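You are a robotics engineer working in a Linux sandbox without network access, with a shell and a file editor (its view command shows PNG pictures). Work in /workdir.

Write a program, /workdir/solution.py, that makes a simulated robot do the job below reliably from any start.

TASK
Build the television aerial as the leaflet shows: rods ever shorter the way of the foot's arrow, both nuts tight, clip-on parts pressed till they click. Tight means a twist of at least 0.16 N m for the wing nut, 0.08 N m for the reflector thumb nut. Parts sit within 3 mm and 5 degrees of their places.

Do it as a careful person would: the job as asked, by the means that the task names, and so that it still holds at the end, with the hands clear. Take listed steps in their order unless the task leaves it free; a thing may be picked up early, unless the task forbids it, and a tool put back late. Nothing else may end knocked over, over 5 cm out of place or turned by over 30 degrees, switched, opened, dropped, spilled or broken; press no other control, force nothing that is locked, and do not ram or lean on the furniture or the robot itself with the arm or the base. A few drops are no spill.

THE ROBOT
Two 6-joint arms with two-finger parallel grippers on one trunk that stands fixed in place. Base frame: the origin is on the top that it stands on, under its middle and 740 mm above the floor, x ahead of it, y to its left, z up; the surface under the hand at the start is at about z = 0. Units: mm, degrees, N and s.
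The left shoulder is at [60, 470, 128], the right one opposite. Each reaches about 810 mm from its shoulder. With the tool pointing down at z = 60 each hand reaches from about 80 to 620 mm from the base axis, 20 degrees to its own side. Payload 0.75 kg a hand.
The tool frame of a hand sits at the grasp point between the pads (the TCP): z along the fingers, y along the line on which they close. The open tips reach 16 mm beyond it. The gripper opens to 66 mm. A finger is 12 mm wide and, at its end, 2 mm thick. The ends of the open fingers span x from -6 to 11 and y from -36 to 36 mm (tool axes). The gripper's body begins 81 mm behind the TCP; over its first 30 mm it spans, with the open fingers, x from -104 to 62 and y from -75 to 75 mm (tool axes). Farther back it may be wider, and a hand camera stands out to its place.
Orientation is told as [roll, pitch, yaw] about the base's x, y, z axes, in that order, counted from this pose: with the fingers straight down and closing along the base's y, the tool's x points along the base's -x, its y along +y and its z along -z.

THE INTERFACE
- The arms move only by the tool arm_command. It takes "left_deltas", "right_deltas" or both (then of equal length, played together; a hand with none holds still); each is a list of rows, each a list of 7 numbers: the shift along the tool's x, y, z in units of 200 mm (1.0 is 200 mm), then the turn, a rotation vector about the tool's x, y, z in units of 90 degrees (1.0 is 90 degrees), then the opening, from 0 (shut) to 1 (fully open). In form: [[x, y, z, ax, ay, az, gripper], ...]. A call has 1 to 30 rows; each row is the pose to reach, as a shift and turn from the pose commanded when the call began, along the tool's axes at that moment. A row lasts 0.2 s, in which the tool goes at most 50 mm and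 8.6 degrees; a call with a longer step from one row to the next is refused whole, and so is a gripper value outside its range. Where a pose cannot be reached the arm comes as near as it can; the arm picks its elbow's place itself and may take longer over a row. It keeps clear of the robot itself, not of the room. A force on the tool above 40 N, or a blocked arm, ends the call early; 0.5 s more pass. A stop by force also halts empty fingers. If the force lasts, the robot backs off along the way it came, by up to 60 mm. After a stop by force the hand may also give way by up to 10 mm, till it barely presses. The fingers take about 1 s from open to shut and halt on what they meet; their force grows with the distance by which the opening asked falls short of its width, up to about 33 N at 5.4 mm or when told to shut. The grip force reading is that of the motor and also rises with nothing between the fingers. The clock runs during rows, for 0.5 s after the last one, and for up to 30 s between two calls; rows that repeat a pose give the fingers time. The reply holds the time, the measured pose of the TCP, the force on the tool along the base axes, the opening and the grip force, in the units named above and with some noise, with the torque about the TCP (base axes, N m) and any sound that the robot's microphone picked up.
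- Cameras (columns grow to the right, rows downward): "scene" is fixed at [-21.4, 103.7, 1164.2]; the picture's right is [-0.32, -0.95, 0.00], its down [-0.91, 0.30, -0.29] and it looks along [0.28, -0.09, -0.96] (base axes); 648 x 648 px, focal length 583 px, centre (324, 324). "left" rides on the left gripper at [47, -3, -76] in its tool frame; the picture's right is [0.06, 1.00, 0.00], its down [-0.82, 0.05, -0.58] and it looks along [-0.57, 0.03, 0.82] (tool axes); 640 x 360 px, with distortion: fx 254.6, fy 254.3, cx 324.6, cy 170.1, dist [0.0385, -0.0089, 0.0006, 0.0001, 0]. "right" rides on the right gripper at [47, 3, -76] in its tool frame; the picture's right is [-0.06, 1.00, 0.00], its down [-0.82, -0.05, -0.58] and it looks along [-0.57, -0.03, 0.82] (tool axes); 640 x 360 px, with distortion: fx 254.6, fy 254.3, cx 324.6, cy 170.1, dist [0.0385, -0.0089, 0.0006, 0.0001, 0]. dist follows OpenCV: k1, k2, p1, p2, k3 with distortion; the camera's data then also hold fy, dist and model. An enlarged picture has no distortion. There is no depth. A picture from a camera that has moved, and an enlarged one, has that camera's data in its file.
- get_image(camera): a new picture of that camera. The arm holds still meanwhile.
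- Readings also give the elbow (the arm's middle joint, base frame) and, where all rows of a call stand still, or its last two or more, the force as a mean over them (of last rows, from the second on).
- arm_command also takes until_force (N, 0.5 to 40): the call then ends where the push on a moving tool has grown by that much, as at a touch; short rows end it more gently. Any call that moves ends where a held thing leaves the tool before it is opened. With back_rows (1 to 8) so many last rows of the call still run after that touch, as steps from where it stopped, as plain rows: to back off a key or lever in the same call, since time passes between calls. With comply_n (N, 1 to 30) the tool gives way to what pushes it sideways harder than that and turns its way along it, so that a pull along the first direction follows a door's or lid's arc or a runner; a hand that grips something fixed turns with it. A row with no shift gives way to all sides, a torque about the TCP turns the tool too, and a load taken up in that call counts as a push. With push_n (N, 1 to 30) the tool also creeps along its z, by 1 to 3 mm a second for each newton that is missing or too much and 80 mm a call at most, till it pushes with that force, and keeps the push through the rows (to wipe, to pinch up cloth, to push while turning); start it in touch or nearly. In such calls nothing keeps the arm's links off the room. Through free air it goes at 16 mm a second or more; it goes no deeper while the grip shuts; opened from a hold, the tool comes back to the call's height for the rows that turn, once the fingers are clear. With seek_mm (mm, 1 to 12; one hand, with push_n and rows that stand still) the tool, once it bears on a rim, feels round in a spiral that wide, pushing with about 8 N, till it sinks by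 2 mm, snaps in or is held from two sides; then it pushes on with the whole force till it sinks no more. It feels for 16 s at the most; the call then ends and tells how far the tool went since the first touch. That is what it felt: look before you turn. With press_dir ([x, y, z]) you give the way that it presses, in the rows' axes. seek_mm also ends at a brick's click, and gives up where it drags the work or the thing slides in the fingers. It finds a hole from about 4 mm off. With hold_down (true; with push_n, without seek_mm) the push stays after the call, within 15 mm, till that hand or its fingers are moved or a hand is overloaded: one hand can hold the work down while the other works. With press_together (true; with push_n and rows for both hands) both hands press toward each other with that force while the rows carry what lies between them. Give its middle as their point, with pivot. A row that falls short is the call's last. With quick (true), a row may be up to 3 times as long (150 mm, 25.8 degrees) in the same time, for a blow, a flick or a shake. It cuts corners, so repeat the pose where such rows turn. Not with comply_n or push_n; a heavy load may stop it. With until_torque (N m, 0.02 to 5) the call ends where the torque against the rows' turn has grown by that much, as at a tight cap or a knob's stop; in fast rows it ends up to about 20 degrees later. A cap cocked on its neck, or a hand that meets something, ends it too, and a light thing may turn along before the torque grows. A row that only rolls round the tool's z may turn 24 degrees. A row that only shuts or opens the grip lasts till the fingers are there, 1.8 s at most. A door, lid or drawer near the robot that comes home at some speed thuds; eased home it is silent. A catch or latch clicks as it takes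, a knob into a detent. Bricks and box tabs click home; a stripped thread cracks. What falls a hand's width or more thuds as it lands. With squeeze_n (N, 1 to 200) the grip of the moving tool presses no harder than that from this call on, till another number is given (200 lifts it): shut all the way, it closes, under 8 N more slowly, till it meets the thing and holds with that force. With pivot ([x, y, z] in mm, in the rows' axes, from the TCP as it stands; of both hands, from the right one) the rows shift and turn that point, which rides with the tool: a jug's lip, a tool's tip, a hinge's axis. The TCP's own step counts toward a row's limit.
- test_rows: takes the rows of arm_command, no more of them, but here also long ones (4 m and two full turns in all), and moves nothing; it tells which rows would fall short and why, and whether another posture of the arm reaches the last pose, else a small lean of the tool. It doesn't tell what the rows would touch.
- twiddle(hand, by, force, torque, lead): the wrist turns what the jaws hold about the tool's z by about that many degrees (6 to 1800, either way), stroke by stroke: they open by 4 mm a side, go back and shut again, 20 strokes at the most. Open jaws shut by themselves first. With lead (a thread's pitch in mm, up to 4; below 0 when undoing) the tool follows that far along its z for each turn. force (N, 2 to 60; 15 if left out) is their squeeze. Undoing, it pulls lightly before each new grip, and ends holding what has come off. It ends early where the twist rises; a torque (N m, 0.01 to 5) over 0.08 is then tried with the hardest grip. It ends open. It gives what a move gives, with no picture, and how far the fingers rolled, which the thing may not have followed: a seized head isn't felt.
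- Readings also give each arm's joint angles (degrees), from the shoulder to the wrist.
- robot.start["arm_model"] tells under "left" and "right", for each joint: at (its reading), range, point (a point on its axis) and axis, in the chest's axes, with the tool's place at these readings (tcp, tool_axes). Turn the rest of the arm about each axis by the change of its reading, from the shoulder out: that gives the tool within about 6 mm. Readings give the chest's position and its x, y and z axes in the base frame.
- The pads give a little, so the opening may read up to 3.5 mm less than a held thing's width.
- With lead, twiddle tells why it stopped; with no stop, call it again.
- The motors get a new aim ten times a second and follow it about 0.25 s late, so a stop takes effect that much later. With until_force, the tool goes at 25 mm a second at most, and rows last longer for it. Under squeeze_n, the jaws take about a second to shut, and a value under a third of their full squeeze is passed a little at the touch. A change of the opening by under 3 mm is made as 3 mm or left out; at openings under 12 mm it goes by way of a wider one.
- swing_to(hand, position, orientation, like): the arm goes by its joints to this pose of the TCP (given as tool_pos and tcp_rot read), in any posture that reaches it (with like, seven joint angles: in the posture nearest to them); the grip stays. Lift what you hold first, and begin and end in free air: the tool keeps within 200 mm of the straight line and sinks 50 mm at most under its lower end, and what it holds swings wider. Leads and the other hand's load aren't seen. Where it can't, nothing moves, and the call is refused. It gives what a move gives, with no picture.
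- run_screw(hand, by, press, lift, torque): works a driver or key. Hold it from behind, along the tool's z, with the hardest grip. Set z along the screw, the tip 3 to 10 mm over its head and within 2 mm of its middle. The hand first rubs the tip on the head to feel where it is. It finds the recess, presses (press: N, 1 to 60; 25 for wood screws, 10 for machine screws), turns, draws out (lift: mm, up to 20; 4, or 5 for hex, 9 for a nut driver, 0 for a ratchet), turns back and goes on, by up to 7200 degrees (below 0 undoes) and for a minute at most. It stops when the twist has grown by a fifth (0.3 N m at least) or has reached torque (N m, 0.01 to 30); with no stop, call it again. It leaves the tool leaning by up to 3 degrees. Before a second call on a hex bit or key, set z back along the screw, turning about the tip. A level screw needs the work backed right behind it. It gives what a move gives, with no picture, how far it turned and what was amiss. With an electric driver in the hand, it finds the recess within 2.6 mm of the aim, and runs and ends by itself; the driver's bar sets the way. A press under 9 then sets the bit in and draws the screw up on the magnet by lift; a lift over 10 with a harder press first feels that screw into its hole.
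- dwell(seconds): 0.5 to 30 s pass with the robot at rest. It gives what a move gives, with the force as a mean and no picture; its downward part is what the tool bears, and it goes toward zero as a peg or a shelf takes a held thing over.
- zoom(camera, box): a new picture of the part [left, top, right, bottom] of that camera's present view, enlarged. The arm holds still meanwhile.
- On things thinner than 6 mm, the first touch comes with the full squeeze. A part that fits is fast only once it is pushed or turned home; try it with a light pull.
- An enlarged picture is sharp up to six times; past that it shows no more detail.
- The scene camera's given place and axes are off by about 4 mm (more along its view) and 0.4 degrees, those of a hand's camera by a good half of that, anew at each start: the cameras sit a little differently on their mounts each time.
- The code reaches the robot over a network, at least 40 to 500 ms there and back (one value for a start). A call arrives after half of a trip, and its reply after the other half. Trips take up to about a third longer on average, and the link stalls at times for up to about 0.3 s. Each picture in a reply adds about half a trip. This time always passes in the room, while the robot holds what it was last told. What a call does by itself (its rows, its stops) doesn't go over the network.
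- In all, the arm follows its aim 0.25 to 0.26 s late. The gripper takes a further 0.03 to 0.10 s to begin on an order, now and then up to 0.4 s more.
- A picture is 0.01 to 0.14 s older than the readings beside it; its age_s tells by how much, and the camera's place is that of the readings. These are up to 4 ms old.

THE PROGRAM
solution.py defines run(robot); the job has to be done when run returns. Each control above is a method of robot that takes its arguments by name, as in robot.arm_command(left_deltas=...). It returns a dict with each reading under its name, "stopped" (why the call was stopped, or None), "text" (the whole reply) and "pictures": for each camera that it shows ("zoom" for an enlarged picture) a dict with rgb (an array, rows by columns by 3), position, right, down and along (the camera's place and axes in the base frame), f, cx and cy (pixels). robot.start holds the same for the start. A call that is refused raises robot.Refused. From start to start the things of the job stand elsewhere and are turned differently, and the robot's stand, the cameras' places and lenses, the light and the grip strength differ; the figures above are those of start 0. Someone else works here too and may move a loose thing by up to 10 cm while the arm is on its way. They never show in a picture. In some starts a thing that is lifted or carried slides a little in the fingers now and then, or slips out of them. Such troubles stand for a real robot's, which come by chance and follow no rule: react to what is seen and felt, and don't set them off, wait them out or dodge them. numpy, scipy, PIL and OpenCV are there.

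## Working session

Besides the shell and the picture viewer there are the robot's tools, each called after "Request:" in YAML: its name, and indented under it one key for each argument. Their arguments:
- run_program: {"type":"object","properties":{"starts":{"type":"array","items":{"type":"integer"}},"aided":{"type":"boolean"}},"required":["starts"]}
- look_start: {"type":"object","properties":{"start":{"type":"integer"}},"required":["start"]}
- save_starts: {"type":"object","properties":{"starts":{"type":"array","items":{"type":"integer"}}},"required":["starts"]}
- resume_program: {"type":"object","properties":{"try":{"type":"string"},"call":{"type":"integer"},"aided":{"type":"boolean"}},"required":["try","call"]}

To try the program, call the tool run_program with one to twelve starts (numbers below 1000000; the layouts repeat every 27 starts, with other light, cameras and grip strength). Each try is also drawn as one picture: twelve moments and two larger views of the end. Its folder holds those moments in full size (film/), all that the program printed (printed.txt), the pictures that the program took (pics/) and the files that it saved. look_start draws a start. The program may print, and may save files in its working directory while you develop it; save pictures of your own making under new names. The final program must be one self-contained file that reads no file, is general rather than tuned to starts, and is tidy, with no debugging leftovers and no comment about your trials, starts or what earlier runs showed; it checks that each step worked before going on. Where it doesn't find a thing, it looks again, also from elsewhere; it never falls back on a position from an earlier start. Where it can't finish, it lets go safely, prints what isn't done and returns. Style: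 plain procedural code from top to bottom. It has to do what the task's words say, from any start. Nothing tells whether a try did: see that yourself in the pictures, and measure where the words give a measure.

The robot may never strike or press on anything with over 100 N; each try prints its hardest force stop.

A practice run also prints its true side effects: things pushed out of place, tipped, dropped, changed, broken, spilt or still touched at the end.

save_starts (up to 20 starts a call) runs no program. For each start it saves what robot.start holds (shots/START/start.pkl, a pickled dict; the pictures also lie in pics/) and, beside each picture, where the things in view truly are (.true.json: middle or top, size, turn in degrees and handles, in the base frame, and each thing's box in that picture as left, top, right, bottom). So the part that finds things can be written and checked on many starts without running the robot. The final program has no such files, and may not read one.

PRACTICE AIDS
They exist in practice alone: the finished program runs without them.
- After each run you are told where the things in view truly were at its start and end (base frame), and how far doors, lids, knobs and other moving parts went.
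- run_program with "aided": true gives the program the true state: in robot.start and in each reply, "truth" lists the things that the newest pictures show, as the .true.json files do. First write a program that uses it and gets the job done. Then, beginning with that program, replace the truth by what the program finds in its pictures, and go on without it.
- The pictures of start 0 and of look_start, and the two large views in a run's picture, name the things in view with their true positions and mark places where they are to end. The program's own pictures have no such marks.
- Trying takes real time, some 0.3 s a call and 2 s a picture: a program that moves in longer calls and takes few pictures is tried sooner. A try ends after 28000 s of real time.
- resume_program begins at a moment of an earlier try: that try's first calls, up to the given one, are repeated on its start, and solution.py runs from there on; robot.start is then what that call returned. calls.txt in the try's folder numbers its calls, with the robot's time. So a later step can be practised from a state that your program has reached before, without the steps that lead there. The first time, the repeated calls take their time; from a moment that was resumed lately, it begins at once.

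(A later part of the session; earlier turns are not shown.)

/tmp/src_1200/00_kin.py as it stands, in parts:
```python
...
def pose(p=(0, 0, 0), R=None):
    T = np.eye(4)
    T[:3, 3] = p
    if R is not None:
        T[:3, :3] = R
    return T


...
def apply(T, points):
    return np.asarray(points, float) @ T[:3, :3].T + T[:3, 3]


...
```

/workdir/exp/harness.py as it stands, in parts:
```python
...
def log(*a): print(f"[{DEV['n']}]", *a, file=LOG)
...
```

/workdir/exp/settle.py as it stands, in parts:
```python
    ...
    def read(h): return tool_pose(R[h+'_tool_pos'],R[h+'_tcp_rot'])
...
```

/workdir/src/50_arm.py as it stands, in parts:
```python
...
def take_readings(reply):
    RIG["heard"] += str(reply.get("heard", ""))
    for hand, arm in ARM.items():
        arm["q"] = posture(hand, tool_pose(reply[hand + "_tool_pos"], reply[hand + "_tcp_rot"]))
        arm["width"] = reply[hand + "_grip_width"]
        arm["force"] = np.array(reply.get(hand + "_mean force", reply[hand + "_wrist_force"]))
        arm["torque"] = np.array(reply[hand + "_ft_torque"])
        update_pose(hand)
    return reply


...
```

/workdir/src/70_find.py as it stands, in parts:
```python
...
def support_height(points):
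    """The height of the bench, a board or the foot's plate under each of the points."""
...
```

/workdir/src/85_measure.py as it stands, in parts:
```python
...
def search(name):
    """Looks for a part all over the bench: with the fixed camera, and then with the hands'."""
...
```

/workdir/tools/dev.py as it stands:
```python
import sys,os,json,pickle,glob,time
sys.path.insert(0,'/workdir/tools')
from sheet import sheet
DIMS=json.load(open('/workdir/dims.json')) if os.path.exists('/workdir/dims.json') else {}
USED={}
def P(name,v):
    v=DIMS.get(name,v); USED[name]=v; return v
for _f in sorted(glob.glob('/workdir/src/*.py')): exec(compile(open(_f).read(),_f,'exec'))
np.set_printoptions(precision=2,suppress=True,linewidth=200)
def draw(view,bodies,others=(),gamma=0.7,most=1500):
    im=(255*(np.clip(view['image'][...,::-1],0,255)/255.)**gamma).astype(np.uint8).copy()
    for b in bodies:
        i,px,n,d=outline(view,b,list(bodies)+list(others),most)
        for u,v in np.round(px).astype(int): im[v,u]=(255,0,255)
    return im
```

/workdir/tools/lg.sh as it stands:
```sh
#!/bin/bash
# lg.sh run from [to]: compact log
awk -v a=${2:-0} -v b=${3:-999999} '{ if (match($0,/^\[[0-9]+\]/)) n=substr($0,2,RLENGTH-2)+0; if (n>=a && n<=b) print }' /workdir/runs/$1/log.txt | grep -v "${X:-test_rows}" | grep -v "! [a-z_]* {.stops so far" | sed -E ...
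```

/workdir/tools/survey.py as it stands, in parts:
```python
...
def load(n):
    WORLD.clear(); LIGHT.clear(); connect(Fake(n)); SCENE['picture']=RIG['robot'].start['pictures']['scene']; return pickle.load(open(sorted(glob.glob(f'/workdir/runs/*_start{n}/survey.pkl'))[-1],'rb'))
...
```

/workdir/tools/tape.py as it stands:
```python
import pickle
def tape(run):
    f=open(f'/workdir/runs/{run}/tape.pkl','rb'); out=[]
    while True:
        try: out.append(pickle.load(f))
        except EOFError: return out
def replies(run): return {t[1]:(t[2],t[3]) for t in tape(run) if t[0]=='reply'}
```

```bash
cd /workdir; cat src/20_parts.py
```

```text
# ---------------------------------------------------------------- the kit (x: the way of the arrow, z: up)

RODS = {"red": (200, -55), "orange": (188, 44), "yellow": (176, 84),
        "green": (164, 124), "blue": (152, 164), "white": (140, 202)}  # length, place on the boom
STUD_AT, DIPOLE_AT = -170, -120


def channel(x, width, leg, web, colour, gap=None):
    """An upturned U that straddles the boom; z = 0 is where it lies on the boom."""
    inner, outer = (gap or P('ch_in', 15.6)) / 2, width / 2
    return [block(x, width, (0, web), colour)] + mirrored(lambda s: [prism(
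        [(s * inner, 0), (s * outer, 0), (s * outer, -leg), (s * (inner + P('ch_cw', 1.5)), -leg),
         (s * inner, P('ch_ch', 1.5) - leg)], 0, *span(x), colour)])


def walls(x, y, wall, z, colour):
    return mirrored(lambda s: [block(sorted((s * x / 2, s * (x / 2 - wall))), y, z, colour),
                               block(x - 2 * wall, sorted((s * y / 2, s * (y / 2 - wall))), z, colour)])


def rod_pieces(colour):
    half, height = RODS[colour][0] / 2, P('rod_z', 7.5)
    return channel(14, P('rod_w', 21.6), P('rod_leg', 12.0), P('rod_top', 13.0), colour) + [
        tube((0, -half, height), (0, half, height), P('rod_d', 5.0), "metal", sides=12)]


def foot_pieces():
    top, outer, inner = P('foot_t', 10.0), P('sock_o', 30.6), P('sock_i', 22.6)
    arrow = [(P('ar0', 50.0), -4), (P('ar1', 80.0), -4), (P('ar1', 80.0), -P('ar2', 11.0)), (P('ar3', 100.0), 0),
             (P('ar1', 80.0), P('ar2', 11.0)), (P('ar1', 80.0), 4), (P('ar0', 50.0), 4)]
    across = P('sock_c', 26.6)
    return [block(240, 110, (0, top), "dark"), mark([(x, y, top) for x, y in arrow], EZ)] + mirrored(
        lambda s: [block(sorted((s * inner / 2, s * outer / 2)), across, (top, 40), "black"),
                   block(across, sorted((s * inner / 2, s * outer / 2)), (top, 40), "black")])


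def mast_pieces():
    low, seat, rim = P('mast_low', 92.0), P('mast_seat', 96.0), P('mast_rim', 102.0)
    width, inner = P('mast_w', 21.6), P('mast_in', 15.6)
    return [block(20, 20, (0, low), "metal"), block(64, width, (low, seat), "black"),
            post(0, seat, 119, P('bolt_d', 4.6), "metal", sides=12), post(0, 119, 121, 4, "metal", sides=12)] + mirrored(
        lambda s: [block(64, sorted((s * inner / 2, s * width / 2)), (seat, rim), "black")])


def boom_pieces():
    pegs = [P('p0', -120.0), P('p1', -55.0), P('p2', 44.0), P('p3', 84.0), P('p4', 124.0), P('p5', 164.0), P('p6', 202.0)]
    return [block(420, 15, (-15, 0), "metal"), hole(0, 0, P('boom_hole', 6.0)), hole(0, -15, P('boom_hole', 6.0), -1),
            post(P('stud', -170.0), 0, P('stud_h', 9.5), P('stud_d', 3.6), "metal", sides=10)] + [
        post(x, 0, P('peg_h', 2.2), P('peg_d', 3.6), "metal", sides=10) for x in pegs]


def clamp_pieces():
    web = P('cl_web', 3.0)
    return channel(30, P('cl_w', 21.6), P('cl_leg', 8.0), web, "metal") + [
        hole(0, web, P('cl_hole', 6.0)), hole(0, 0, P('cl_hole', 6.0), -1)]


def wing_nut_pieces():
    wing = [(P('w0x', 6.0), P('w0z', 2.0)), (P('w1x', 17.0), P('w1z', 9.0)), (P('w2x', 18.0), P('w2z', 17.0)),
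            (P('w3x', 11.0), P('w3z', 17.0)), (P('w4x', 5.0), P('w4z', 9.0))]
    hub = P('hub_h', 9.0)
    return [post(0, 0, hub, P('hub_d', 13.6), "metal"), hole(0, hub, P('w_hole', 5.4)), hole(0, 0, P('w_hole', 5.4), -1)] + mirrored(
        lambda s: [prism([(s * x, z) for x, z in wing], 1, *span(P('wing_t', 3.0)), "metal")])


def reflector_pieces():
    back, web, width = P('rf_back', -40.0), P('rf_web', 3.0), P('rf_w', 21.6)
    bars = (P('rf_z0', 15.0), P('rf_z1', 48.0), P('rf_z2', 80.0))
    x = P('rf_x', -34.0)
    return channel((back, P('rf_front', 10.0)), width, P('rf_leg', 11.0), web, "black") + [
        block((P('rf_p0', -40.0), P('rf_p1', -28.0)), P('rf_pw', 14.0), (web, P('rf_top', 89.0)), "black"),
        hole(0, web, P('rf_hole', 4.8))] + [
        tube((x, -125, z), (x, 125, z), P('rf_d', 6.0), "metal", sides=12) for z in bars]


def thumb_nut_pieces():
    collar = P('th_c', 4.0)
    return [post(0, 0, collar, P('th_cd', 11.0), "brass"), post(0, collar, P('th_h', 14.0), P('th_d', 15.7), "brass"),
            hole(0, P('th_h', 14.0), P('th_hole', 4.4)), hole(0, 0, P('th_hole', 4.4), -1)]


def dipole_pieces():
    floor, rim, z, x, reach = P('dp_floor', 6.0), P('dp_rim', 24.0), P('dp_z', 11.0), P('dp_x', 11.0), P('dp_r', 102.0)
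    bend = [(x * np.cos(a), reach + x * np.sin(a), z) for a in np.radians([0, 45, 90, 135, 180])]
    path = [(x, 22, z)] + bend + [(-x, 22, z)]
    loop = mirrored(lambda s: [tube(np.multiply(p, (1, s, 1)), np.multiply(q, (1, s, 1)), P('dp_d', 6.0), "metal", sides=10,
                                    caps=False) for p, q in zip(path, path[1:])])
    return (channel(P('dp_l', 30.0), P('dp_w', 21.6), P('dp_leg', 12.0), P('dp_web', 3.0), "black")
            + [block(38, 44, (P('dp_web', 3.0), floor), "black")] + walls(38, 44, P('dp_wall', 3.0), (floor, rim), "black") + loop)


def balun_pieces():
    board, nut, neck = P('bl_t', 1.6), P('bl_hex', 12.0), P('bl_neck', 27.0)
    hexagon = [(P('bl_hd', 6.4) * np.cos(a), P('bl_hd', 6.4) * np.sin(a)) for a in np.radians(np.arange(6) * 60)]
    return [block(P('bl_x', 31.0), P('bl_y', 37.0), (0, board), "board"), prism(hexagon, 2, board, nut, "mixed"),
            post(0, nut, neck, P('bl_d', 9.4), "brass"), post(0, neck, P('bl_top', 31.0), P('bl_d', 9.4), "brass", end=P('bl_e', 4.0))] + mirrored(
        lambda s: [block(P('bl_cx', 12.0), sorted((s * P('bl_c0', 9.5), s * P('bl_c1', 15.0))), (board, P('bl_cz', 5.6)), "mixed")])


def lid_pieces():
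    top, skirt = P('ld_top', 3.0), P('ld_skirt', 7.0)
    x, y = P('ld_x', 43.0), P('ld_y', 49.0)
    return [block(x, y, (0, top), "grey"), hole(0, top, P('ld_hole', 10.4)), hole(0, 0, P('ld_hole', 10.4), -1)] + walls(
        x, y, 2, (-skirt, 0), "grey")


def cap_pieces():
    d, h = P('cap_d', 16.0), P('cap_h', 15.0)
    return [post(0, 0, h, d, "red"), post(0, h, P('cap_top', 17.0), d, "red", end=P('cap_e', 11.3)), hole(0, 0, P('cap_hole', 10.0), -1)]


def finger_pieces(s, sections):
    """One finger, with y = 0 at its pad, from its cross-sections (z, x from, x to, y from, y to)."""
    rings = [[(x0, s * y0, z), (x1, s * y0, z), (x1, s * y1, z), (x0, s * y1, z)] for z, x0, x1, y0, y1 in sections]
    return [loft(a, b, "black") for a, b in zip(rings, rings[1:])]


FINGER_AS_SEEN = [(16, -1.4, 8.7, -0.4, 0.2), (-30, -14.9, 18.2, 2.7, 19.7), (-50, -29, 30, 5.5, 26), (-81, -25, 25, 7, 27)]
FINGER_HULL = [(16.3, -2, 9.3, -0.2, 1.2), (-50, -29.5, 30.5, 3, 27), (-81, -27, 27, 4, 28)]


def board_pieces():
    top, w = P('rest_top', 20.0), P('rest_w', 14.0)
    rests = [((P('rk0', 240.0), P('rk1', 445.0)), P('rky', 45.0)), ((P('dr0', -338.0), P('dr1', -302.0)), P('dry', 20.0)),
             ((P('rr0', -423.0), P('rr1', -367.0)), P('dry', 20.0))]
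    x, y, a, b, c, h = P('mh_x', -255.0), P('mh_y', -112.0), P('mh_a', 11.0), P('mh_b', 17.0), P('mh_c', 9.0), P('mh_h', 18.0)
    holder = mirrored(lambda s: [block(sorted((x + s * a, x + s * b)), (y - c, y + c), (8, h), "wood"),
                                 block((x - c, x + c), sorted((y + s * a, y + s * b)), (8, h), "wood")])
    return [block(P('bd_x', 900.0), P('bd_y', 340.0), (0, 8), "mat")] + holder + [
        block(along, (at - w / 2, at + w / 2), (8, top), "wood") for along, at in rests]


def leaflet_pieces():
    """The card on its stand; it faces -y."""
    return [prism([(0, 6), (153, 260), (153, 0), (0, 0)], 0, -210, 210, "white")]


def tray_pieces():
    return [block(P('tr_x', 170.0), P('tr_y', 340.0), (0, 8), "mat")]


PIECES = {"board": board_pieces, "tray": tray_pieces, "leaflet": leaflet_pieces, "foot": foot_pieces, "mast": mast_pieces,
          "boom": boom_pieces, "clamp": clamp_pieces,
          "wing nut": wing_nut_pieces, "reflector": reflector_pieces, "thumb nut": thumb_nut_pieces,
          "dipole": dipole_pieces, "balun": balun_pieces, "lid": lid_pieces, "cap": cap_pieces}
SHAPES = {name: make_shape(pieces(), 2.0 if name in ("board", "tray", "leaflet") else 0.7) for name, pieces in PIECES.items()}
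SHAPES.update({colour: make_shape(rod_pieces(colour)) for colour in RODS})

# The leaflet's steps in order. For each part: what it goes on, its place there, the turn after which it fits again,
# and how far over its place it first meets what it goes on.
STEPS = {"mast": ("foot", (0, 0, 14), 180, 26), "boom": ("mast", (0, 0, 111), 360, 25),
         "clamp": ("boom", (0, 0, 0), 180, 10), "wing nut": ("boom", (0, 0, 3), 30, 7),
         "reflector": ("boom", (STUD_AT, 0, 0), 360, 12), "thumb nut": ("boom", (STUD_AT, 0, 3.7), 30, 5.6),
         "dipole": ("boom", (DIPOLE_AT, 0, 0), 180, 12), "balun": ("dipole", (0, 0, 7), 180, 17),
         "lid": ("dipole", (0, 0, 25), 180, 13), "cap": ("dipole", (0, 0, 27), 30, 11),
         **{colour: ("boom", (x, 0, 0), 180, 12) for colour, (_, x) in RODS.items()}}
ROUND = ("thumb nut", "cap")
SOFT = {"cap": 4}   # parts that give in a grip, and how hard they may be squeezed
```

```bash
cd /workdir; ls runs/044_start71/o0[5-9]*.jpg | tr '\n' ' '; cat tools/sheet.py; cat dims.json | python -c "import json,sys; d=json.load(sys.stdin); print({k:v for k,v in d.items() if k.startswith(('w','hub'))})"; python tools/sheet.py 2 900 runs/044_start71/o0597.jpg runs/044_start71/o0632.jpg runs/044_start71/o0672.jpg runs/044_start71/o0930.jpg
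```

```text
runs/044_start71/o0569.jpg runs/044_start71/o0576.jpg runs/044_start71/o0589.jpg runs/044_start71/o0597.jpg runs/044_start71/o0621.jpg runs/044_start71/o0632.jpg runs/044_start71/o0656.jpg runs/044_start71/o0672.jpg runs/044_start71/o0694.jpg runs/044_start71/o0708.jpg runs/044_start71/o0732.jpg runs/044_start71/o0746.jpg runs/044_start71/o0753.jpg runs/044_start71/o0765.jpg runs/044_start71/o0780.jpg runs/044_start71/o0803.jpg runs/044_start71/o0813.jpg runs/044_start71/o0836.jpg runs/044_start71/o0848.jpg runs/044_start71/o0873.jpg runs/044_start71/o0889.jpg runs/044_start71/o0896.jpg runs/044_start71/o0908.jpg runs/044_start71/o0923.jpg runs/044_start71/o0930.jpg runs/044_start71/o0945.jpg runs/044_start71/o0951.jpg runs/044_start71/o0959.jpg runs/044_start71/o0970.jpg runs/044_start71/o0976.jpg runs/044_start71/o0982.jpg runs/044_start71/o0996.jpg import sys,os,cv2,numpy as np
def sheet(files,out,cols=3,w=640):
    ims=[]
    for f in files:
        im=cv2.imread(f) if isinstance(f,str) else f
        im=cv2.resize(im,(w,int(im.shape[0]*w/im.shape[1])),interpolation=cv2.INTER_AREA)
        if isinstance(f,str): cv2.putText(im,os.path.basename(f)[:-4],(3,14),0,0.5,(0,255,255),1)
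        ims.append(im)
    rows=[]
    for i in range(0,len(ims),cols):
        r=ims[i:i+cols]; h=max(x.shape[0] for x in r)
        R=np.zeros((h,w*cols,3),np.uint8)
        for j,x in enumerate(r): R[:x.shape[0],j*w:(j+1)*w]=x
        rows.append(R)
    cv2.imwrite(out,np.vstack(rows))
if __name__=='__main__':
    sheet(sys.argv[3:],'/workdir/pics/m.png',int(sys.argv[1]),int(sys.argv[2]))
{'w0x': 6, 'w0z': 1.5, 'w1x': 17, 'w1z': 8.3, 'w2x': 18, 'w2z': 16, 'w3x': 11, 'w3z': 17, 'w4x': 5, 'w4z': 9, 'hub_h': 9, 'hub_d': 13.8, 'w_hole': 5.6, 'wing_t': 3}
```

View /workdir/pics/m.png

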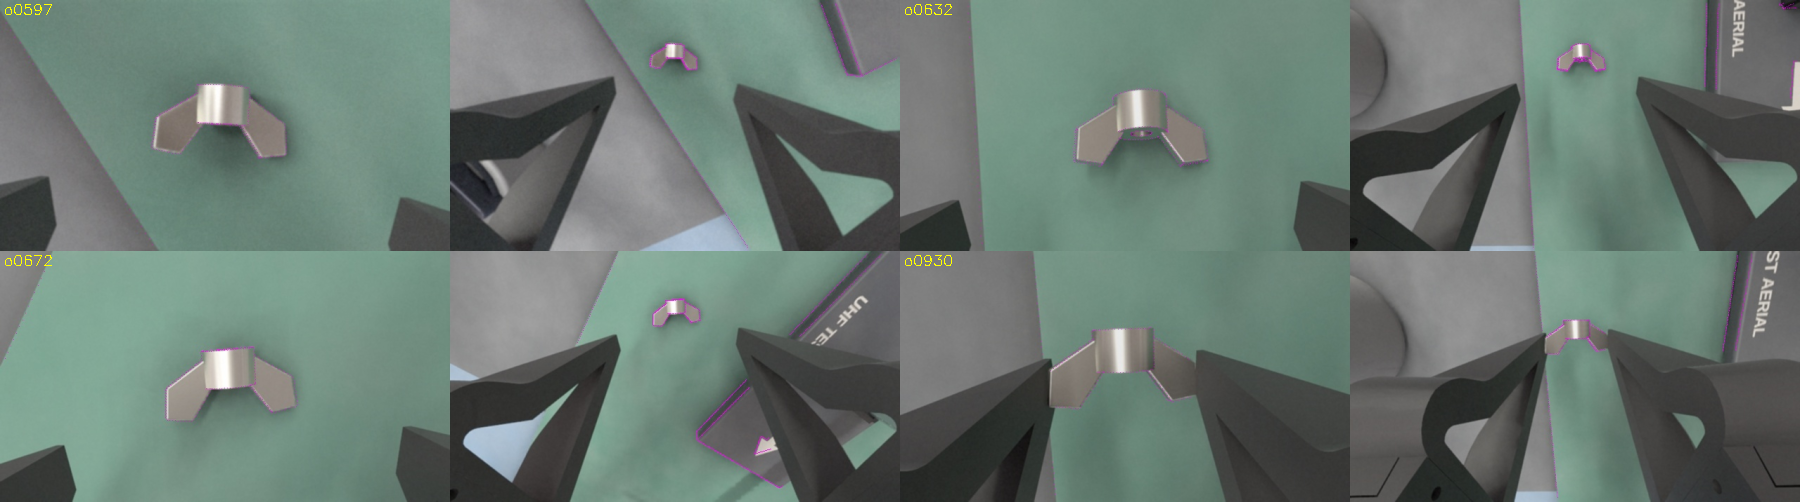

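```bash
cd /workdir; cat > tools/wing.py <<'E'
import sys,re; sys.path.insert(0,'tools')
from replay import *
for f in sorted(glob.glob('runs/0[34]*/log.txt')):
    run=f.split('/')[1]; L=open(f).read().split('\n')
    idx=[i for i,l in enumerate(L) if '> pick_up wing nut' in l and ' w35' in l]
    if not idx or not os.path.exists(f'runs/{run}/tape.pkl'): continue
    tp=tape(run); rp=replies(run)
    for i in idx:
        n=int(re.match(r'\[(\d+)',L[i])[1]); blk=[]
        for l in L[i+1:i+14]:
            if re.match(r'\[\d+\] > ',l): break
            blk.append(l)
        ok=not any('TROUBLE' in l for l in blk)
        st=[l for l in blk if 'settle' in l]
        if not st: continue
        m=int(re.match(r'\[(\d+)',st[-1])[1])
        s=next((t[5] if t[0]=='observe' else t[4] for t in tp if t[0] in('observe','enter') and t[1]>m),None)
        if s is None: continue
        hand='left' if 'left' in L[i] else 'right'
        tk=s['arm'][hand]['taken']; h=tk['hold']; T=tk['T']; tool=T@h['T']
        miss=np.array([float(x) for x in re.search(r'miss \[(.*?)\]',st[-1])[1].split()])
        tool=tool@pose(miss)
        tips=apply(tool,[(x,s*18,16) for s in(1,-1) for x in(-1.4,8.7)])
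        yn=h['T'][:3,1]
        print(run,n,hand[0],'OK ' if ok else 'BAD','w',rp[m+1][1][hand+'_grip_width'],'nut x tilt %.0f axis tilt %.0f'%(np.degrees(np.arcsin(T[2,0])),np.degrees(np.arcsin(T[2,2]))),'hold roll %.0f'%np.degrees(np.arctan(yn[1]/yn[0])),'bite',h['bite'],'tool y tilt %.0f x tilt %.0f'%(np.degrees(np.arcsin(tool[2,1])),np.degrees(np.arcsin(tool[2,0]))),'miss',miss,'tips',(tips[:,2]-support_height(tips)).round(1),'z',round(T[2,3],1))
E
python tools/wing.py
```

```text
042_start10 342 r OK  w 33.6 nut x tilt 16 axis tilt -0 hold roll -16 bite 3.3 tool y tilt -0 x tilt 30 miss [-1.34 -0.49 -1.49] tips [10.5 15.6 10.7 15.8] z 15.1
042_start10 1395 l OK  w 33.6 nut x tilt -18 axis tilt 0 hold roll 16 bite 3.3 tool y tilt -2 x tilt 10 miss [-0.03 -0.12 -1.61] tips [ 9.1 10.8 10.6 12.3] z 12.2
042_start11 283 r OK  w 33.5 nut x tilt 16 axis tilt -0 hold roll -16 bite 3.3 tool y tilt 0 x tilt 10 miss [-0.3  -0.47 -0.38] tips [11.7 13.5 11.6 13.4] z 15.4
042_start12 278 r OK  w 34.4 nut x tilt 0 axis tilt -0 hold roll -0 bite 1.5 tool y tilt -0 x tilt -50 miss [ 0.11  0.83 -0.74] tips [17.2  9.4 17.2  9.5] z 14.5
042_start15 300 r OK  w 34.5 nut x tilt -0 axis tilt -0 hold roll -0 bite 1.5 tool y tilt 0 x tilt -30 miss [ 0.41 -0.74  0.29] tips [15.2 10.2 15.2 10.2] z 14.8
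042_start17 677 r OK  w 32.4 nut x tilt 17 axis tilt -3 hold roll -16 bite 3.3 tool y tilt -1 x tilt 7 miss [-0.3  -0.01 -0.98] tips [ 8.5  9.8  9.3 10.6] z 12.4
042_start17 755 l OK  w 33.6 nut x tilt 15 axis tilt -1 hold roll -16 bite 3.3 tool y tilt -1 x tilt 21 miss [ 0.91 -1.11 -1.96] tips [ 9.6 13.2 10.  13.6] z 12.5
042_start17 1239 l OK  w 34.5 nut x tilt 0 axis tilt -35 hold roll 0 bite 1.5 tool y tilt 0 x tilt 25 miss [-0.4   0.45 -0.61] tips [10.1 14.3 10.  14.3] z 18.0
042_start17 1475 r OK  w 33.6 nut x tilt -17 axis tilt -1 hold roll 16 bite 3.3 tool y tilt -1 x tilt 31 miss [-0.5  -0.08 -0.99] tips [ 8.8 14.   9.3 14.5] z 13.7
042_start3 245 r OK  w 34.6 nut x tilt 0 axis tilt 0 hold roll 0 bite 1.5 tool y tilt 0 x tilt 40 miss [ 0.02 -0.49 -0.48] tips [11.7 18.2 11.6 18. ] z 15.2
042_start4 224 r BAD w 0.0 nut x tilt 15 axis tilt -1 hold roll -16 bite 3.3 tool y tilt -1 x tilt 21 miss [-0.83 -0.38 -1.92] tips [ 9.8 13.5 10.2 13.9] z 13.5
042_start4 605 l OK  w 34.5 nut x tilt -0 axis tilt 0 hold roll 0 bite 3.3 tool y tilt -0 x tilt 30 miss [ 1.34 -0.07 -0.84] tips [10.7 15.7 10.7 15.7] z 14.3
042_start5 375 r OK  w 34.5 nut x tilt 0 axis tilt 0 hold roll 0 bite 1.5 tool y tilt 0 x tilt 40 miss [-0.68 -0.3  -0.85] tips [11.1 17.6 11.1 17.6] z 14.9
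042_start8 243 r OK  w 33.7 nut x tilt 17 axis tilt -0 hold roll -16 bite 3.3 tool y tilt -1 x tilt -30 miss [-0.18 -0.07 -0.5 ] tips [14.3  9.2 14.7  9.7] z 14.7
042_start9 330 r OK  w 34.3 nut x tilt -0 axis tilt 0 hold roll -0 bite 1.5 tool y tilt 0 x tilt -40 miss [ 0.44  0.35 -0.21] tips [16.5 10.1 16.3  9.9] z 14.9
043_start1 260 r OK  w 33.6 nut x tilt 16 axis tilt -0 hold roll -16 bite 3.3 tool y tilt -0 x tilt 30 miss [ 0.09  0.43 -1.  ] tips [10.4 15.5 10.5 15.6] z 14.6
043_start14 261 r OK  w 34.3 nut x tilt -0 axis tilt 0 hold roll 0 bite 3.3 tool y tilt -0 x tilt 30 miss [-0.5   0.99 -0.68] tips [10.2 15.2 10.2 15.3] z 14.9
043_start16 251 r OK  w 34.5 nut x tilt 1 axis tilt 0 hold roll 0 bite 1.5 tool y tilt 1 x tilt 40 miss [-0.6   0.35 -0.74] tips [11.5 17.9 10.9 17.4] z 14.9
043_start18 267 r OK  w 34.6 nut x tilt 3 axis tilt -0 hold roll 0 bite 1.5 tool y tilt 3 x tilt 30 miss [-1.01 -0.86 -1.09] tips [12.8 17.8 10.8 15.9] z 14.9
043_start19 278 r OK  w 34.5 nut x tilt 0 axis tilt -0 hold roll -0 bite 1.5 tool y tilt -0 x tilt -50 miss [-0.22  0.62 -0.92] tips [18.1 10.3 18.1 10.3] z 15.0
043_start2 283 r OK  w 34.3 nut x tilt -0 axis tilt 0 hold roll 0 bite 1.5 tool y tilt -0 x tilt 10 miss [-0.28  1.06 -0.47] tips [13.2 14.9 13.2 14.9] z 14.9
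043_start27 268 r OK  w 34.5 nut x tilt 0 axis tilt 0 hold roll -0 bite 1.5 tool y tilt -0 x tilt -50 miss [ 1.22 -0.3  -0.89] tips [16.9  9.1 17.1  9.4] z 14.9
043_start31 219 r OK  w 34.6 nut x tilt 3 axis tilt -0 hold roll 0 bite 3.3 tool y tilt 3 x tilt 30 miss [-1.   -0.42 -1.53] tips [11.7 16.7  9.5 14.6] z 14.9
043_start33 281 r OK  w 33.6 nut x tilt -16 axis tilt 0 hold roll 16 bite 3.3 tool y tilt -0 x tilt 40 miss [-0.1   0.83 -0.13] tips [ 9.6 16.   9.8 16.2] z 14.9
043_start40 317 r OK  w 33.7 nut x tilt 17 axis tilt -2 hold roll -16 bite 3.3 tool y tilt 1 x tilt 22 miss [ 0.04 -0.05  0.53] tips [ 9.5 13.3  9.1 12.8] z 14.8
043_start40 362 l OK  w 33.4 nut x tilt -16 axis tilt 2 hold roll 16 bite 4.4 tool y tilt 0 x tilt 8 miss [-0.26 -0.16  1.03] tips [ 9.3 10.8  9.2 10.6] z 14.9
043_start44 366 r OK  w 34.0 nut x tilt 6 axis tilt -4 hold roll 8 bite 3.3 tool y tilt -14 x tilt 6 miss [-0.48  0.18 -0.55] tips [ 6.9  7.9 15.8 16.9] z 15.3
043_start44 395 l OK  w 34.2 nut x tilt -22 axis tilt -3 hold roll 16 bite 3.3 tool y tilt -6 x tilt 23 miss [-0.3  -0.19  0.93] tips [ 8.4 12.4 11.9 15.8] z 16.5
043_start7 212 r OK  w 34.5 nut x tilt 0 axis tilt -0 hold roll -0 bite 1.5 tool y tilt -0 x tilt -40 miss [ 0.14  0.   -1.27] tips [17.6 11.1 17.7 11.2] z 15.1
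044_start30 341 r OK  w 34.6 nut x tilt 1 axis tilt 0 hold roll 0 bite 3.3 tool y tilt 1 x tilt 40 miss [-0.52 -0.33 -0.85] tips [10.4 16.8  9.9 16.4] z 15.1
044_start32 371 r OK  w 34.6 nut x tilt 0 axis tilt 0 hold roll 0 bite 1.5 tool y tilt 0 x tilt 40 miss [-0.73 -1.42 -0.38] tips [10.8 17.3 10.7 17.2] z 14.9
044_start36 241 r OK  w 34.5 nut x tilt -0 axis tilt -0 hold roll -0 bite 1.5 tool y tilt 0 x tilt -40 miss [ 0.98 -0.22 -0.1 ] tips [16.1  9.6 16.   9.5] z 14.9
044_start38 234 r OK  w 34.6 nut x tilt -0 axis tilt 0 hold roll -0 bite 1.5 tool y tilt 0 x tilt -40 miss [ 0.95  0.45 -0.26] tips [16.2  9.7 16.1  9.6] z 14.9
044_start42 281 r OK  w 34.4 nut x tilt 0 axis tilt -0 hold roll -0 bite 1.5 tool y tilt -0 x tilt -30 miss [ 0.63 -0.59 -0.3 ] tips [15.9 10.8 15.9 10.8] z 15.1
044_start43 454 r OK  w 33.6 nut x tilt -16 axis tilt -0 hold roll 16 bite 3.3 tool y tilt -0 x tilt 30 miss [-0.43  0.67 -1.04] tips [10.4 15.5 10.6 15.7] z 14.9
044_start54 280 r OK  w 33.4 nut x tilt -17 axis tilt 1 hold roll 16 bite 3.3 tool y tilt -1 x tilt 39 miss [-0.53  1.24 -2.07] tips [10.9 17.3 11.4 17.8] z 15.1
044_start58 238 r OK  w 34.6 nut x tilt 2 axis tilt -0 hold roll 0 bite 1.5 tool y tilt 2 x tilt 40 miss [-0.74 -0.02 -0.86] tips [12.1 18.7 11.  17.5] z 15.4
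044_start60 278 r OK  w 33.7 nut x tilt -17 axis tilt 0 hold roll 16 bite 3.3 tool y tilt -1 x tilt 30 miss [-1.26 -0.64  0.01] tips [ 9.1 14.1  9.5 14.5] z 14.9
044_start67 324 r OK  w 33.5 nut x tilt 16 axis tilt 0 hold roll -16 bite 3.3 tool y tilt 0 x tilt 20 miss [-0.38 -0.83 -0.84] tips [10.8 14.2 10.6 14. ] z 14.6
044_start71 593 l BAD w 8.8 nut x tilt -17 axis tilt -2 hold roll 16 bite 3.3 tool y tilt -1 x tilt 22 miss [-1.29 -0.78 -0.46] tips [ 9.7 13.5 10.3 14. ] z 15.1
044_start71 627 r BAD w 8.8 nut x tilt -17 axis tilt -0 hold roll 16 bite 3.3 tool y tilt -1 x tilt 30 miss [-0.51 -0.05 -0.06] tips [ 9.2 14.3 10.  15.1] z 14.9
044_start71 664 r BAD w 21.2 nut x tilt -14 axis tilt 1 hold roll 16 bite 3.3 tool y tilt 2 x tilt 9 miss [ 0.43 -1.13 -0.34] tips [12.1 13.7 10.7 12.4] z 14.9
044_start71 702 l BAD w 8.8 nut x tilt -18 axis tilt -2 hold roll 16 bite 3.3 tool y tilt -2 x tilt 12 miss [-0.36  0.8   0.21] tips [ 9.8 11.9 10.8 12.9] z 15.2
044_start71 771 r BAD w 8.8 nut x tilt -17 axis tilt 0 hold roll 16 bite 3.3 tool y tilt -1 x tilt 30 miss [ 0.5  -0.8  -0.97] tips [10.6 15.6 11.5 16.5] z 14.9
044_start71 807 l BAD w 21.2 nut x tilt -16 axis tilt -2 hold roll 16 bite 3.3 tool y tilt 0 x tilt 22 miss [-0.27  0.37  0.3 ] tips [ 9.7 13.4  9.6 13.4] z 15.2
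044_start71 844 l BAD w 21.2 nut x tilt -15 axis tilt -0 hold roll 16 bite 4.4 tool y tilt 1 x tilt 10 miss [ 0.35 -0.21 -0.47] tips [10.6 12.4 10.  11.8] z 14.9
044_start71 914 r OK  w 33.6 nut x tilt -17 axis tilt -1 hold roll 16 bite 4.4 tool y tilt -1 x tilt 21 miss [0.21 0.08 0.21] tips [ 8.6 12.2  9.4 13. ] z 15.0
```

```bash
cd /workdir; W=230 tools/lg.sh 044_start43 478 720 | cut -c1-230
```

```text
[478] observe Q0.91 left d[ 0.01 -1.16 -0.61]/0.5 wing nut:0.91x522 moved [1.67 0.96 0.13]/3.5
[478] recognise wing nut {'score': 1.09, 'support': 0.93, 'colour': 0.72, 'shown': 1.0} off [2. 3.3]
[478] observe Q0.90 left d[ 0.02 0.02 -0. ]/0.0 wing nut:0.90x522 moved [-0.01 0.06 0.07]/0.4
[478] < inspect True
[479] > plan wing nut True
[480] < plan leg(left w13.8/26 at [202. 1. 8.] lean 0 up 1.0 out 40 q34 -> left w13.8/26 at [367. 28. 136.] lean 0 up 1.0 out 1 q16 last True)
[480] > pick_up wing nut left w13.8/26 at [202. 1. 8.] lean 0 up 1.0 out 40 q34
[488] observe Q0.90 left d[-0.84 -1.48 -3.33]/0.2 wing nut:0.90x578 moved [ 0.31 -0.94 0.08]/0.2
[490] settle 1 calls, miss [-0.57 1.23 -0.74] 0.3 bias [ 0.05 0.03 0.11 -0.1 -0.02 0.11] F [-1.2 0.6 -1.1]
[491] settle 1 calls, miss [-0.66 -1.07 -0.62] 0.3 bias [ 0.05 0.03 0.11 -0.1 -0.02 0.11] F [ 0.6 -3.1 0.6]
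[495] observe Q0.98 left d[-0.16 -0.03 1.12]/0.2 wing nut:0.98x312 
[495] grip [0.17 0.09 0.37] [0.13 0.22 0.24] width 12.8
[501] > lower_into_place left 60 6.25
[505] observe Q0.77 left d[ 0.53 -1.15 -3.29]/0.4 right d[-0.85 -0.05 1.07]/0.1 foot:0.94x949 boom:0.76x1496 clamp:0.90x987 mast:0.68x940 wing nut:0.91x578 
[505] grip [-0.08 -0.01 0.68] [ 0.11 -0.39 0.35] width 12.8
[506] settle 1 calls, miss [ 0.43 -1.19 -0.11] 0.1 bias [ 0.01 0.02 0.09 -0.08 -0.01 0.07] F [ 2.6 -4.7 0. ]
[507] offset wing nut [ 0.34 -0.72 5.13] [-0.09 -0.63 0.06]
[511] observe Q0.78 left d[-0.61 0.41 -0.08]/0.1 right d[-0.08 0.24 -0.59]/0.1 foot:0.87x942 boom:0.75x1362 clamp:0.85x926 mast:0.81x854 wing nut:0.89x524 
[511] grip [ 0.06 -0.03 0.53] [ 0.65 -0.71 -0. ] width 12.8
[511] offset wing nut [ 0.18 -0.43 5.42] [ 0.45 -0.33 0.35]
[511] offset wing nut [ 0.18 -0.43 5.42] [ 0.45 -0.33 0.35]
[511] > let_go left 25.8
[517] observe Q0.80 left d[-0.04 0.7 -0.25]/0.3 right d[-0.67 -0.06 0.69]/0.2 foot:0.91x1229 boom:0.73x1553 clamp:0.87x1004 mast:0.79x938 wing nut:0.88x1102 moved [-0.45 -0.32 -0.01]/1.0
[517] observe Q0.79 left d[-0.03 0.08 -0. ]/0.0 right d[-0.04 0.06 0.01]/0.0 foot:0.91x1229 boom:0.74x1551 clamp:0.87x1004 mast:0.76x938 wing nut:0.89x1102 moved [-0.03 0.07 0.01]/0.0
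[517] SEAT wing nut False [ 0.56 -0.3 5.14] [-0. 0.6 60.55] 0.89
[517] > turn_nut wing nut 3600 180 45 200 0.36
[517] > reach_part wing nut 180
[529] observe Q0.81 left d[-0.24 -1.69 -0.94]/0.4 right d[-0.89 0.66 -0.28]/0.1 foot:0.83x1083 boom:0.73x1720 clamp:0.86x950 mast:0.84x899 wing nut:0.90x1080 
[530] settle 1 calls, miss [ 0.54 -0.66 1.08] 0.2 bias [ 0. 0.01 0.12 -0.05 -0.05 0.05] F [ 0. 0.2 -0.7]
[530] < reach_part left
[539] settle 1 calls, miss [ 0.23 -0.48 -0.11] 0.2 bias [ 0.01 -0.01 0.14 -0.05 -0.08 0.05] F [ 1.9 -2.4 1.2]
[556] settle 1 calls, miss [-0.62 0.62 1.39] 0.2 bias [-0. 0. 0.16 -0.04 -0.09 0.05] F [ 5.7 -7.9 2. ]
[572] twist 0.07 0.06 0.02 0.04 0.11 0.03 0.05 0.02 0.06 0.04 0.04 0.05 0.06 0.11 0.07 0.08 0.03 0.00 0.08 0.02 pad [365.9 27.2 141.8] 12.2
[574] settle 2 calls, miss [ 1.04 -1.04 1.18] 0.2 bias [ 0. 0.02 0.19 -0.05 -0.11 0.07] F [-2.2 2.3 -1.6]
[599] settle 1 calls, miss [-0.62 0.43 0.5 ] 0.2 bias [-0. 0.01 0.22 -0.05 -0.14 0.08] F [ 4. -5.8 0.8]
[615] twist 0.05 0.01 0.01 0.05 0.06 0.07 0.02 -0.01 0.07 0.03 0.03 0.06 0.05 0.03 -0.00 0.04 0.05 0.02 -0.01 0.02 pad [366.1 28.1 139.8] 12.2
[625] settle 2 calls, miss [-0.65 -0.49 -1.31] 0.3 bias [ 0. -0.01 0.18 -0.06 -0.14 0.09] F [-1.4 4.3 -1.6]
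[643] settle 2 calls, miss [-0.47 -0.41 1.69] 0.1 bias [ 0.01 -0.02 0.17 -0.07 -0.15 0.06] F [ 4.8 -7.7 2.5]
[644] twist 0.03 0.07 0.04 0.00 0.07 0.01 0.08 0.04 0.06 0.06 0.05 0.06 pad [366. 27.2 134.3]
[644] > let_go left 46
[646] < turn_nut 0.07
[650] observe Q0.75 left d[-1.27 1.04 0.1 ]/0.4 right d[-0.75 0.37 0.25]/0.0 foot:0.69x1313 boom:0.68x1755 clamp:0.86x882 mast:0.86x825 wing nut:0.86x1144 moved [-0.71 0.47 -0.19]/8.8
[650] observe Q0.75 left d[ 0.02 0.2 -0.05]/0.0 right d[-0. 0.16 0.03]/0.0 foot:0.68x1313 boom:0.68x1755 clamp:0.86x884 mast:0.86x825 wing nut:0.87x1154 moved [-0.01 0.17 0.01]/0.1
[650] SEAT wing nut False [ 0.39 -0.04 0.03] [-0.21 0.2 52.36] 0.87
[650] < do_step TROUBLE the wing nut is not tight
[650] FAILED wing nut the wing nut is not tight
[650] checkpoint fail1
[650] > do_step wing nut 1
[650] > take_stock
[663] AERIAL moved [1.5 0.7] 0.32
[663] > turn_nut wing nut 3600 180 45 200 0.36
[663] > reach_part wing nut 180
[671] observe Q0.81 left d[ 0.15 -0.32 -4.77]/0.5 right d[ 0.39 1.72 -0.33]/0.3 foot:0.78x1404 boom:0.77x1419 clamp:0.89x992 mast:0.84x877 wing nut:0.87x1148 
[672] settle 1 calls, miss [ 0.31 -0.13 0.88] 0.2 bias [ 0.03 -0.01 0.17 -0.04 -0.13 0.08] F [ 3.4 -6.2 1.3]
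[672] < reach_part left
[679] twist 0.22 0.29 0.60 0.71 pad [367.7 28.3 138.5]
[679] > let_go left 46
[681] < turn_nut 0.6
[685] observe Q0.31 31/31/31/30 left d[-0.7 1.84 0.16]/0.5 right d[-1.14 0.37 -0.1 ]/0.2 foot:0.80x1053 boom:0.73x1777 clamp:0.89x882 mast:0.82x1044 wing nut:0.44x1140 moved [-0.76 0.07 -0.32]/4.3
[685] observe Q0.78 left d[ 0.08 -0.76 0.14]/0.1 right d[-0.21 -0.98 0.27]/0.2 foot:0.80x1055 boom:0.75x1792 clamp:0.90x894 mast:0.82x1050 wing nut:0.87x1120 moved [ 0.16 -0.74 0.15]/0.1
[685] SEAT wing nut False [ 0.31 0.03 -0.08] [ -0.32 -0.23 -42.51] 0.87
[685] checkpoint wing nut
[685] > do_step reflector 0
[686] > inspect reflector
[693] observe Q0.89 left d[ 1.08 2.95 -1. ]/0.5 reflector:0.89x2000 moved [ 2.81 -0.15 0.26]/0.1
[693] recognise reflector {'score': 1.16, 'support': 0.91, 'colour': 0.74, 'shown': 0.98} off [2.8 0.1]
[693] observe Q0.89 left d[ 0.03 -0.02 0. ]/0.0 reflector:0.89x2000 moved [0.09 0.2 0.28]/0.1
[693] < inspect True
[693] > plan reflector True
[693] < plan leg(left w12/24 at [362. 409. 20.] lean 0 up 1.0 out 40 q46 -> left w12/24 at [370. 199. 132.] lean 0 up 1.0 out 1 q32 last True)
[693] > pick_up reflector left w12/24 at [362. 409. 20.] lean 0 up 1.0 out 40 q46
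[699] observe Q0.89 left d[-0.61 0.38 1.47]/0.2 reflector:0.89x1070 moved [-0. -0.43 -0.48]/0.1
[701] settle 1 calls, miss [-0.46 -0.3 -0.65] 0.3 bias [ 0.01 0.01 0.13 -0.02 -0.17 0.09] F [ 2.2 -0.8 0. ]
[703] settle 2 calls, miss [-0.27 -0.25 0.35] 0.1 bias [ 0.01 0.01 0.13 -0.02 -0.17 0.09] F [ 1.1 -0.1 -0.9]
[707] observe Q0.87 left d[-0.73 -0.09 -0.45]/0.4 reflector:0.87x513 
[707] grip [-0.19 0.06 -0.69] [ 0.67 -0.05 -0.1 ] width 10.9
[711] > lower_into_place left 0 4.0
[715] observe Q0.77 left d[-0.29 -1.48 -0.21]/0.2 right d[-0.52 -0.76 1.78]/0.4 foot:0.80x807 boom:0.78x1619 clamp:1.00x19 reflector:0.90x1518 mast:0.88x327 
[715] grip [ 0.07 0.06 -1.38] [ 0.39 -0.09 -0.12] width 10.9
[716] settle 1 calls, miss [-0.95 -1. 0.13] 0.1 bias [ 0.02 0.03 0.13 -0.02 -0.16 0.08] F [ 3.4 -2. 1.9]
[717] offset reflector [-0.09 -0.7 5.23] [ 0.06 -0.03 -0.05]
[717] offset reflector [-0.09 -0.7 5.23] [ 0.06 -0.03 -0.05]
[718] offset reflector [-0.03 -0.28 0.1 ] [ 0.07 -0.13 -0.05]
```

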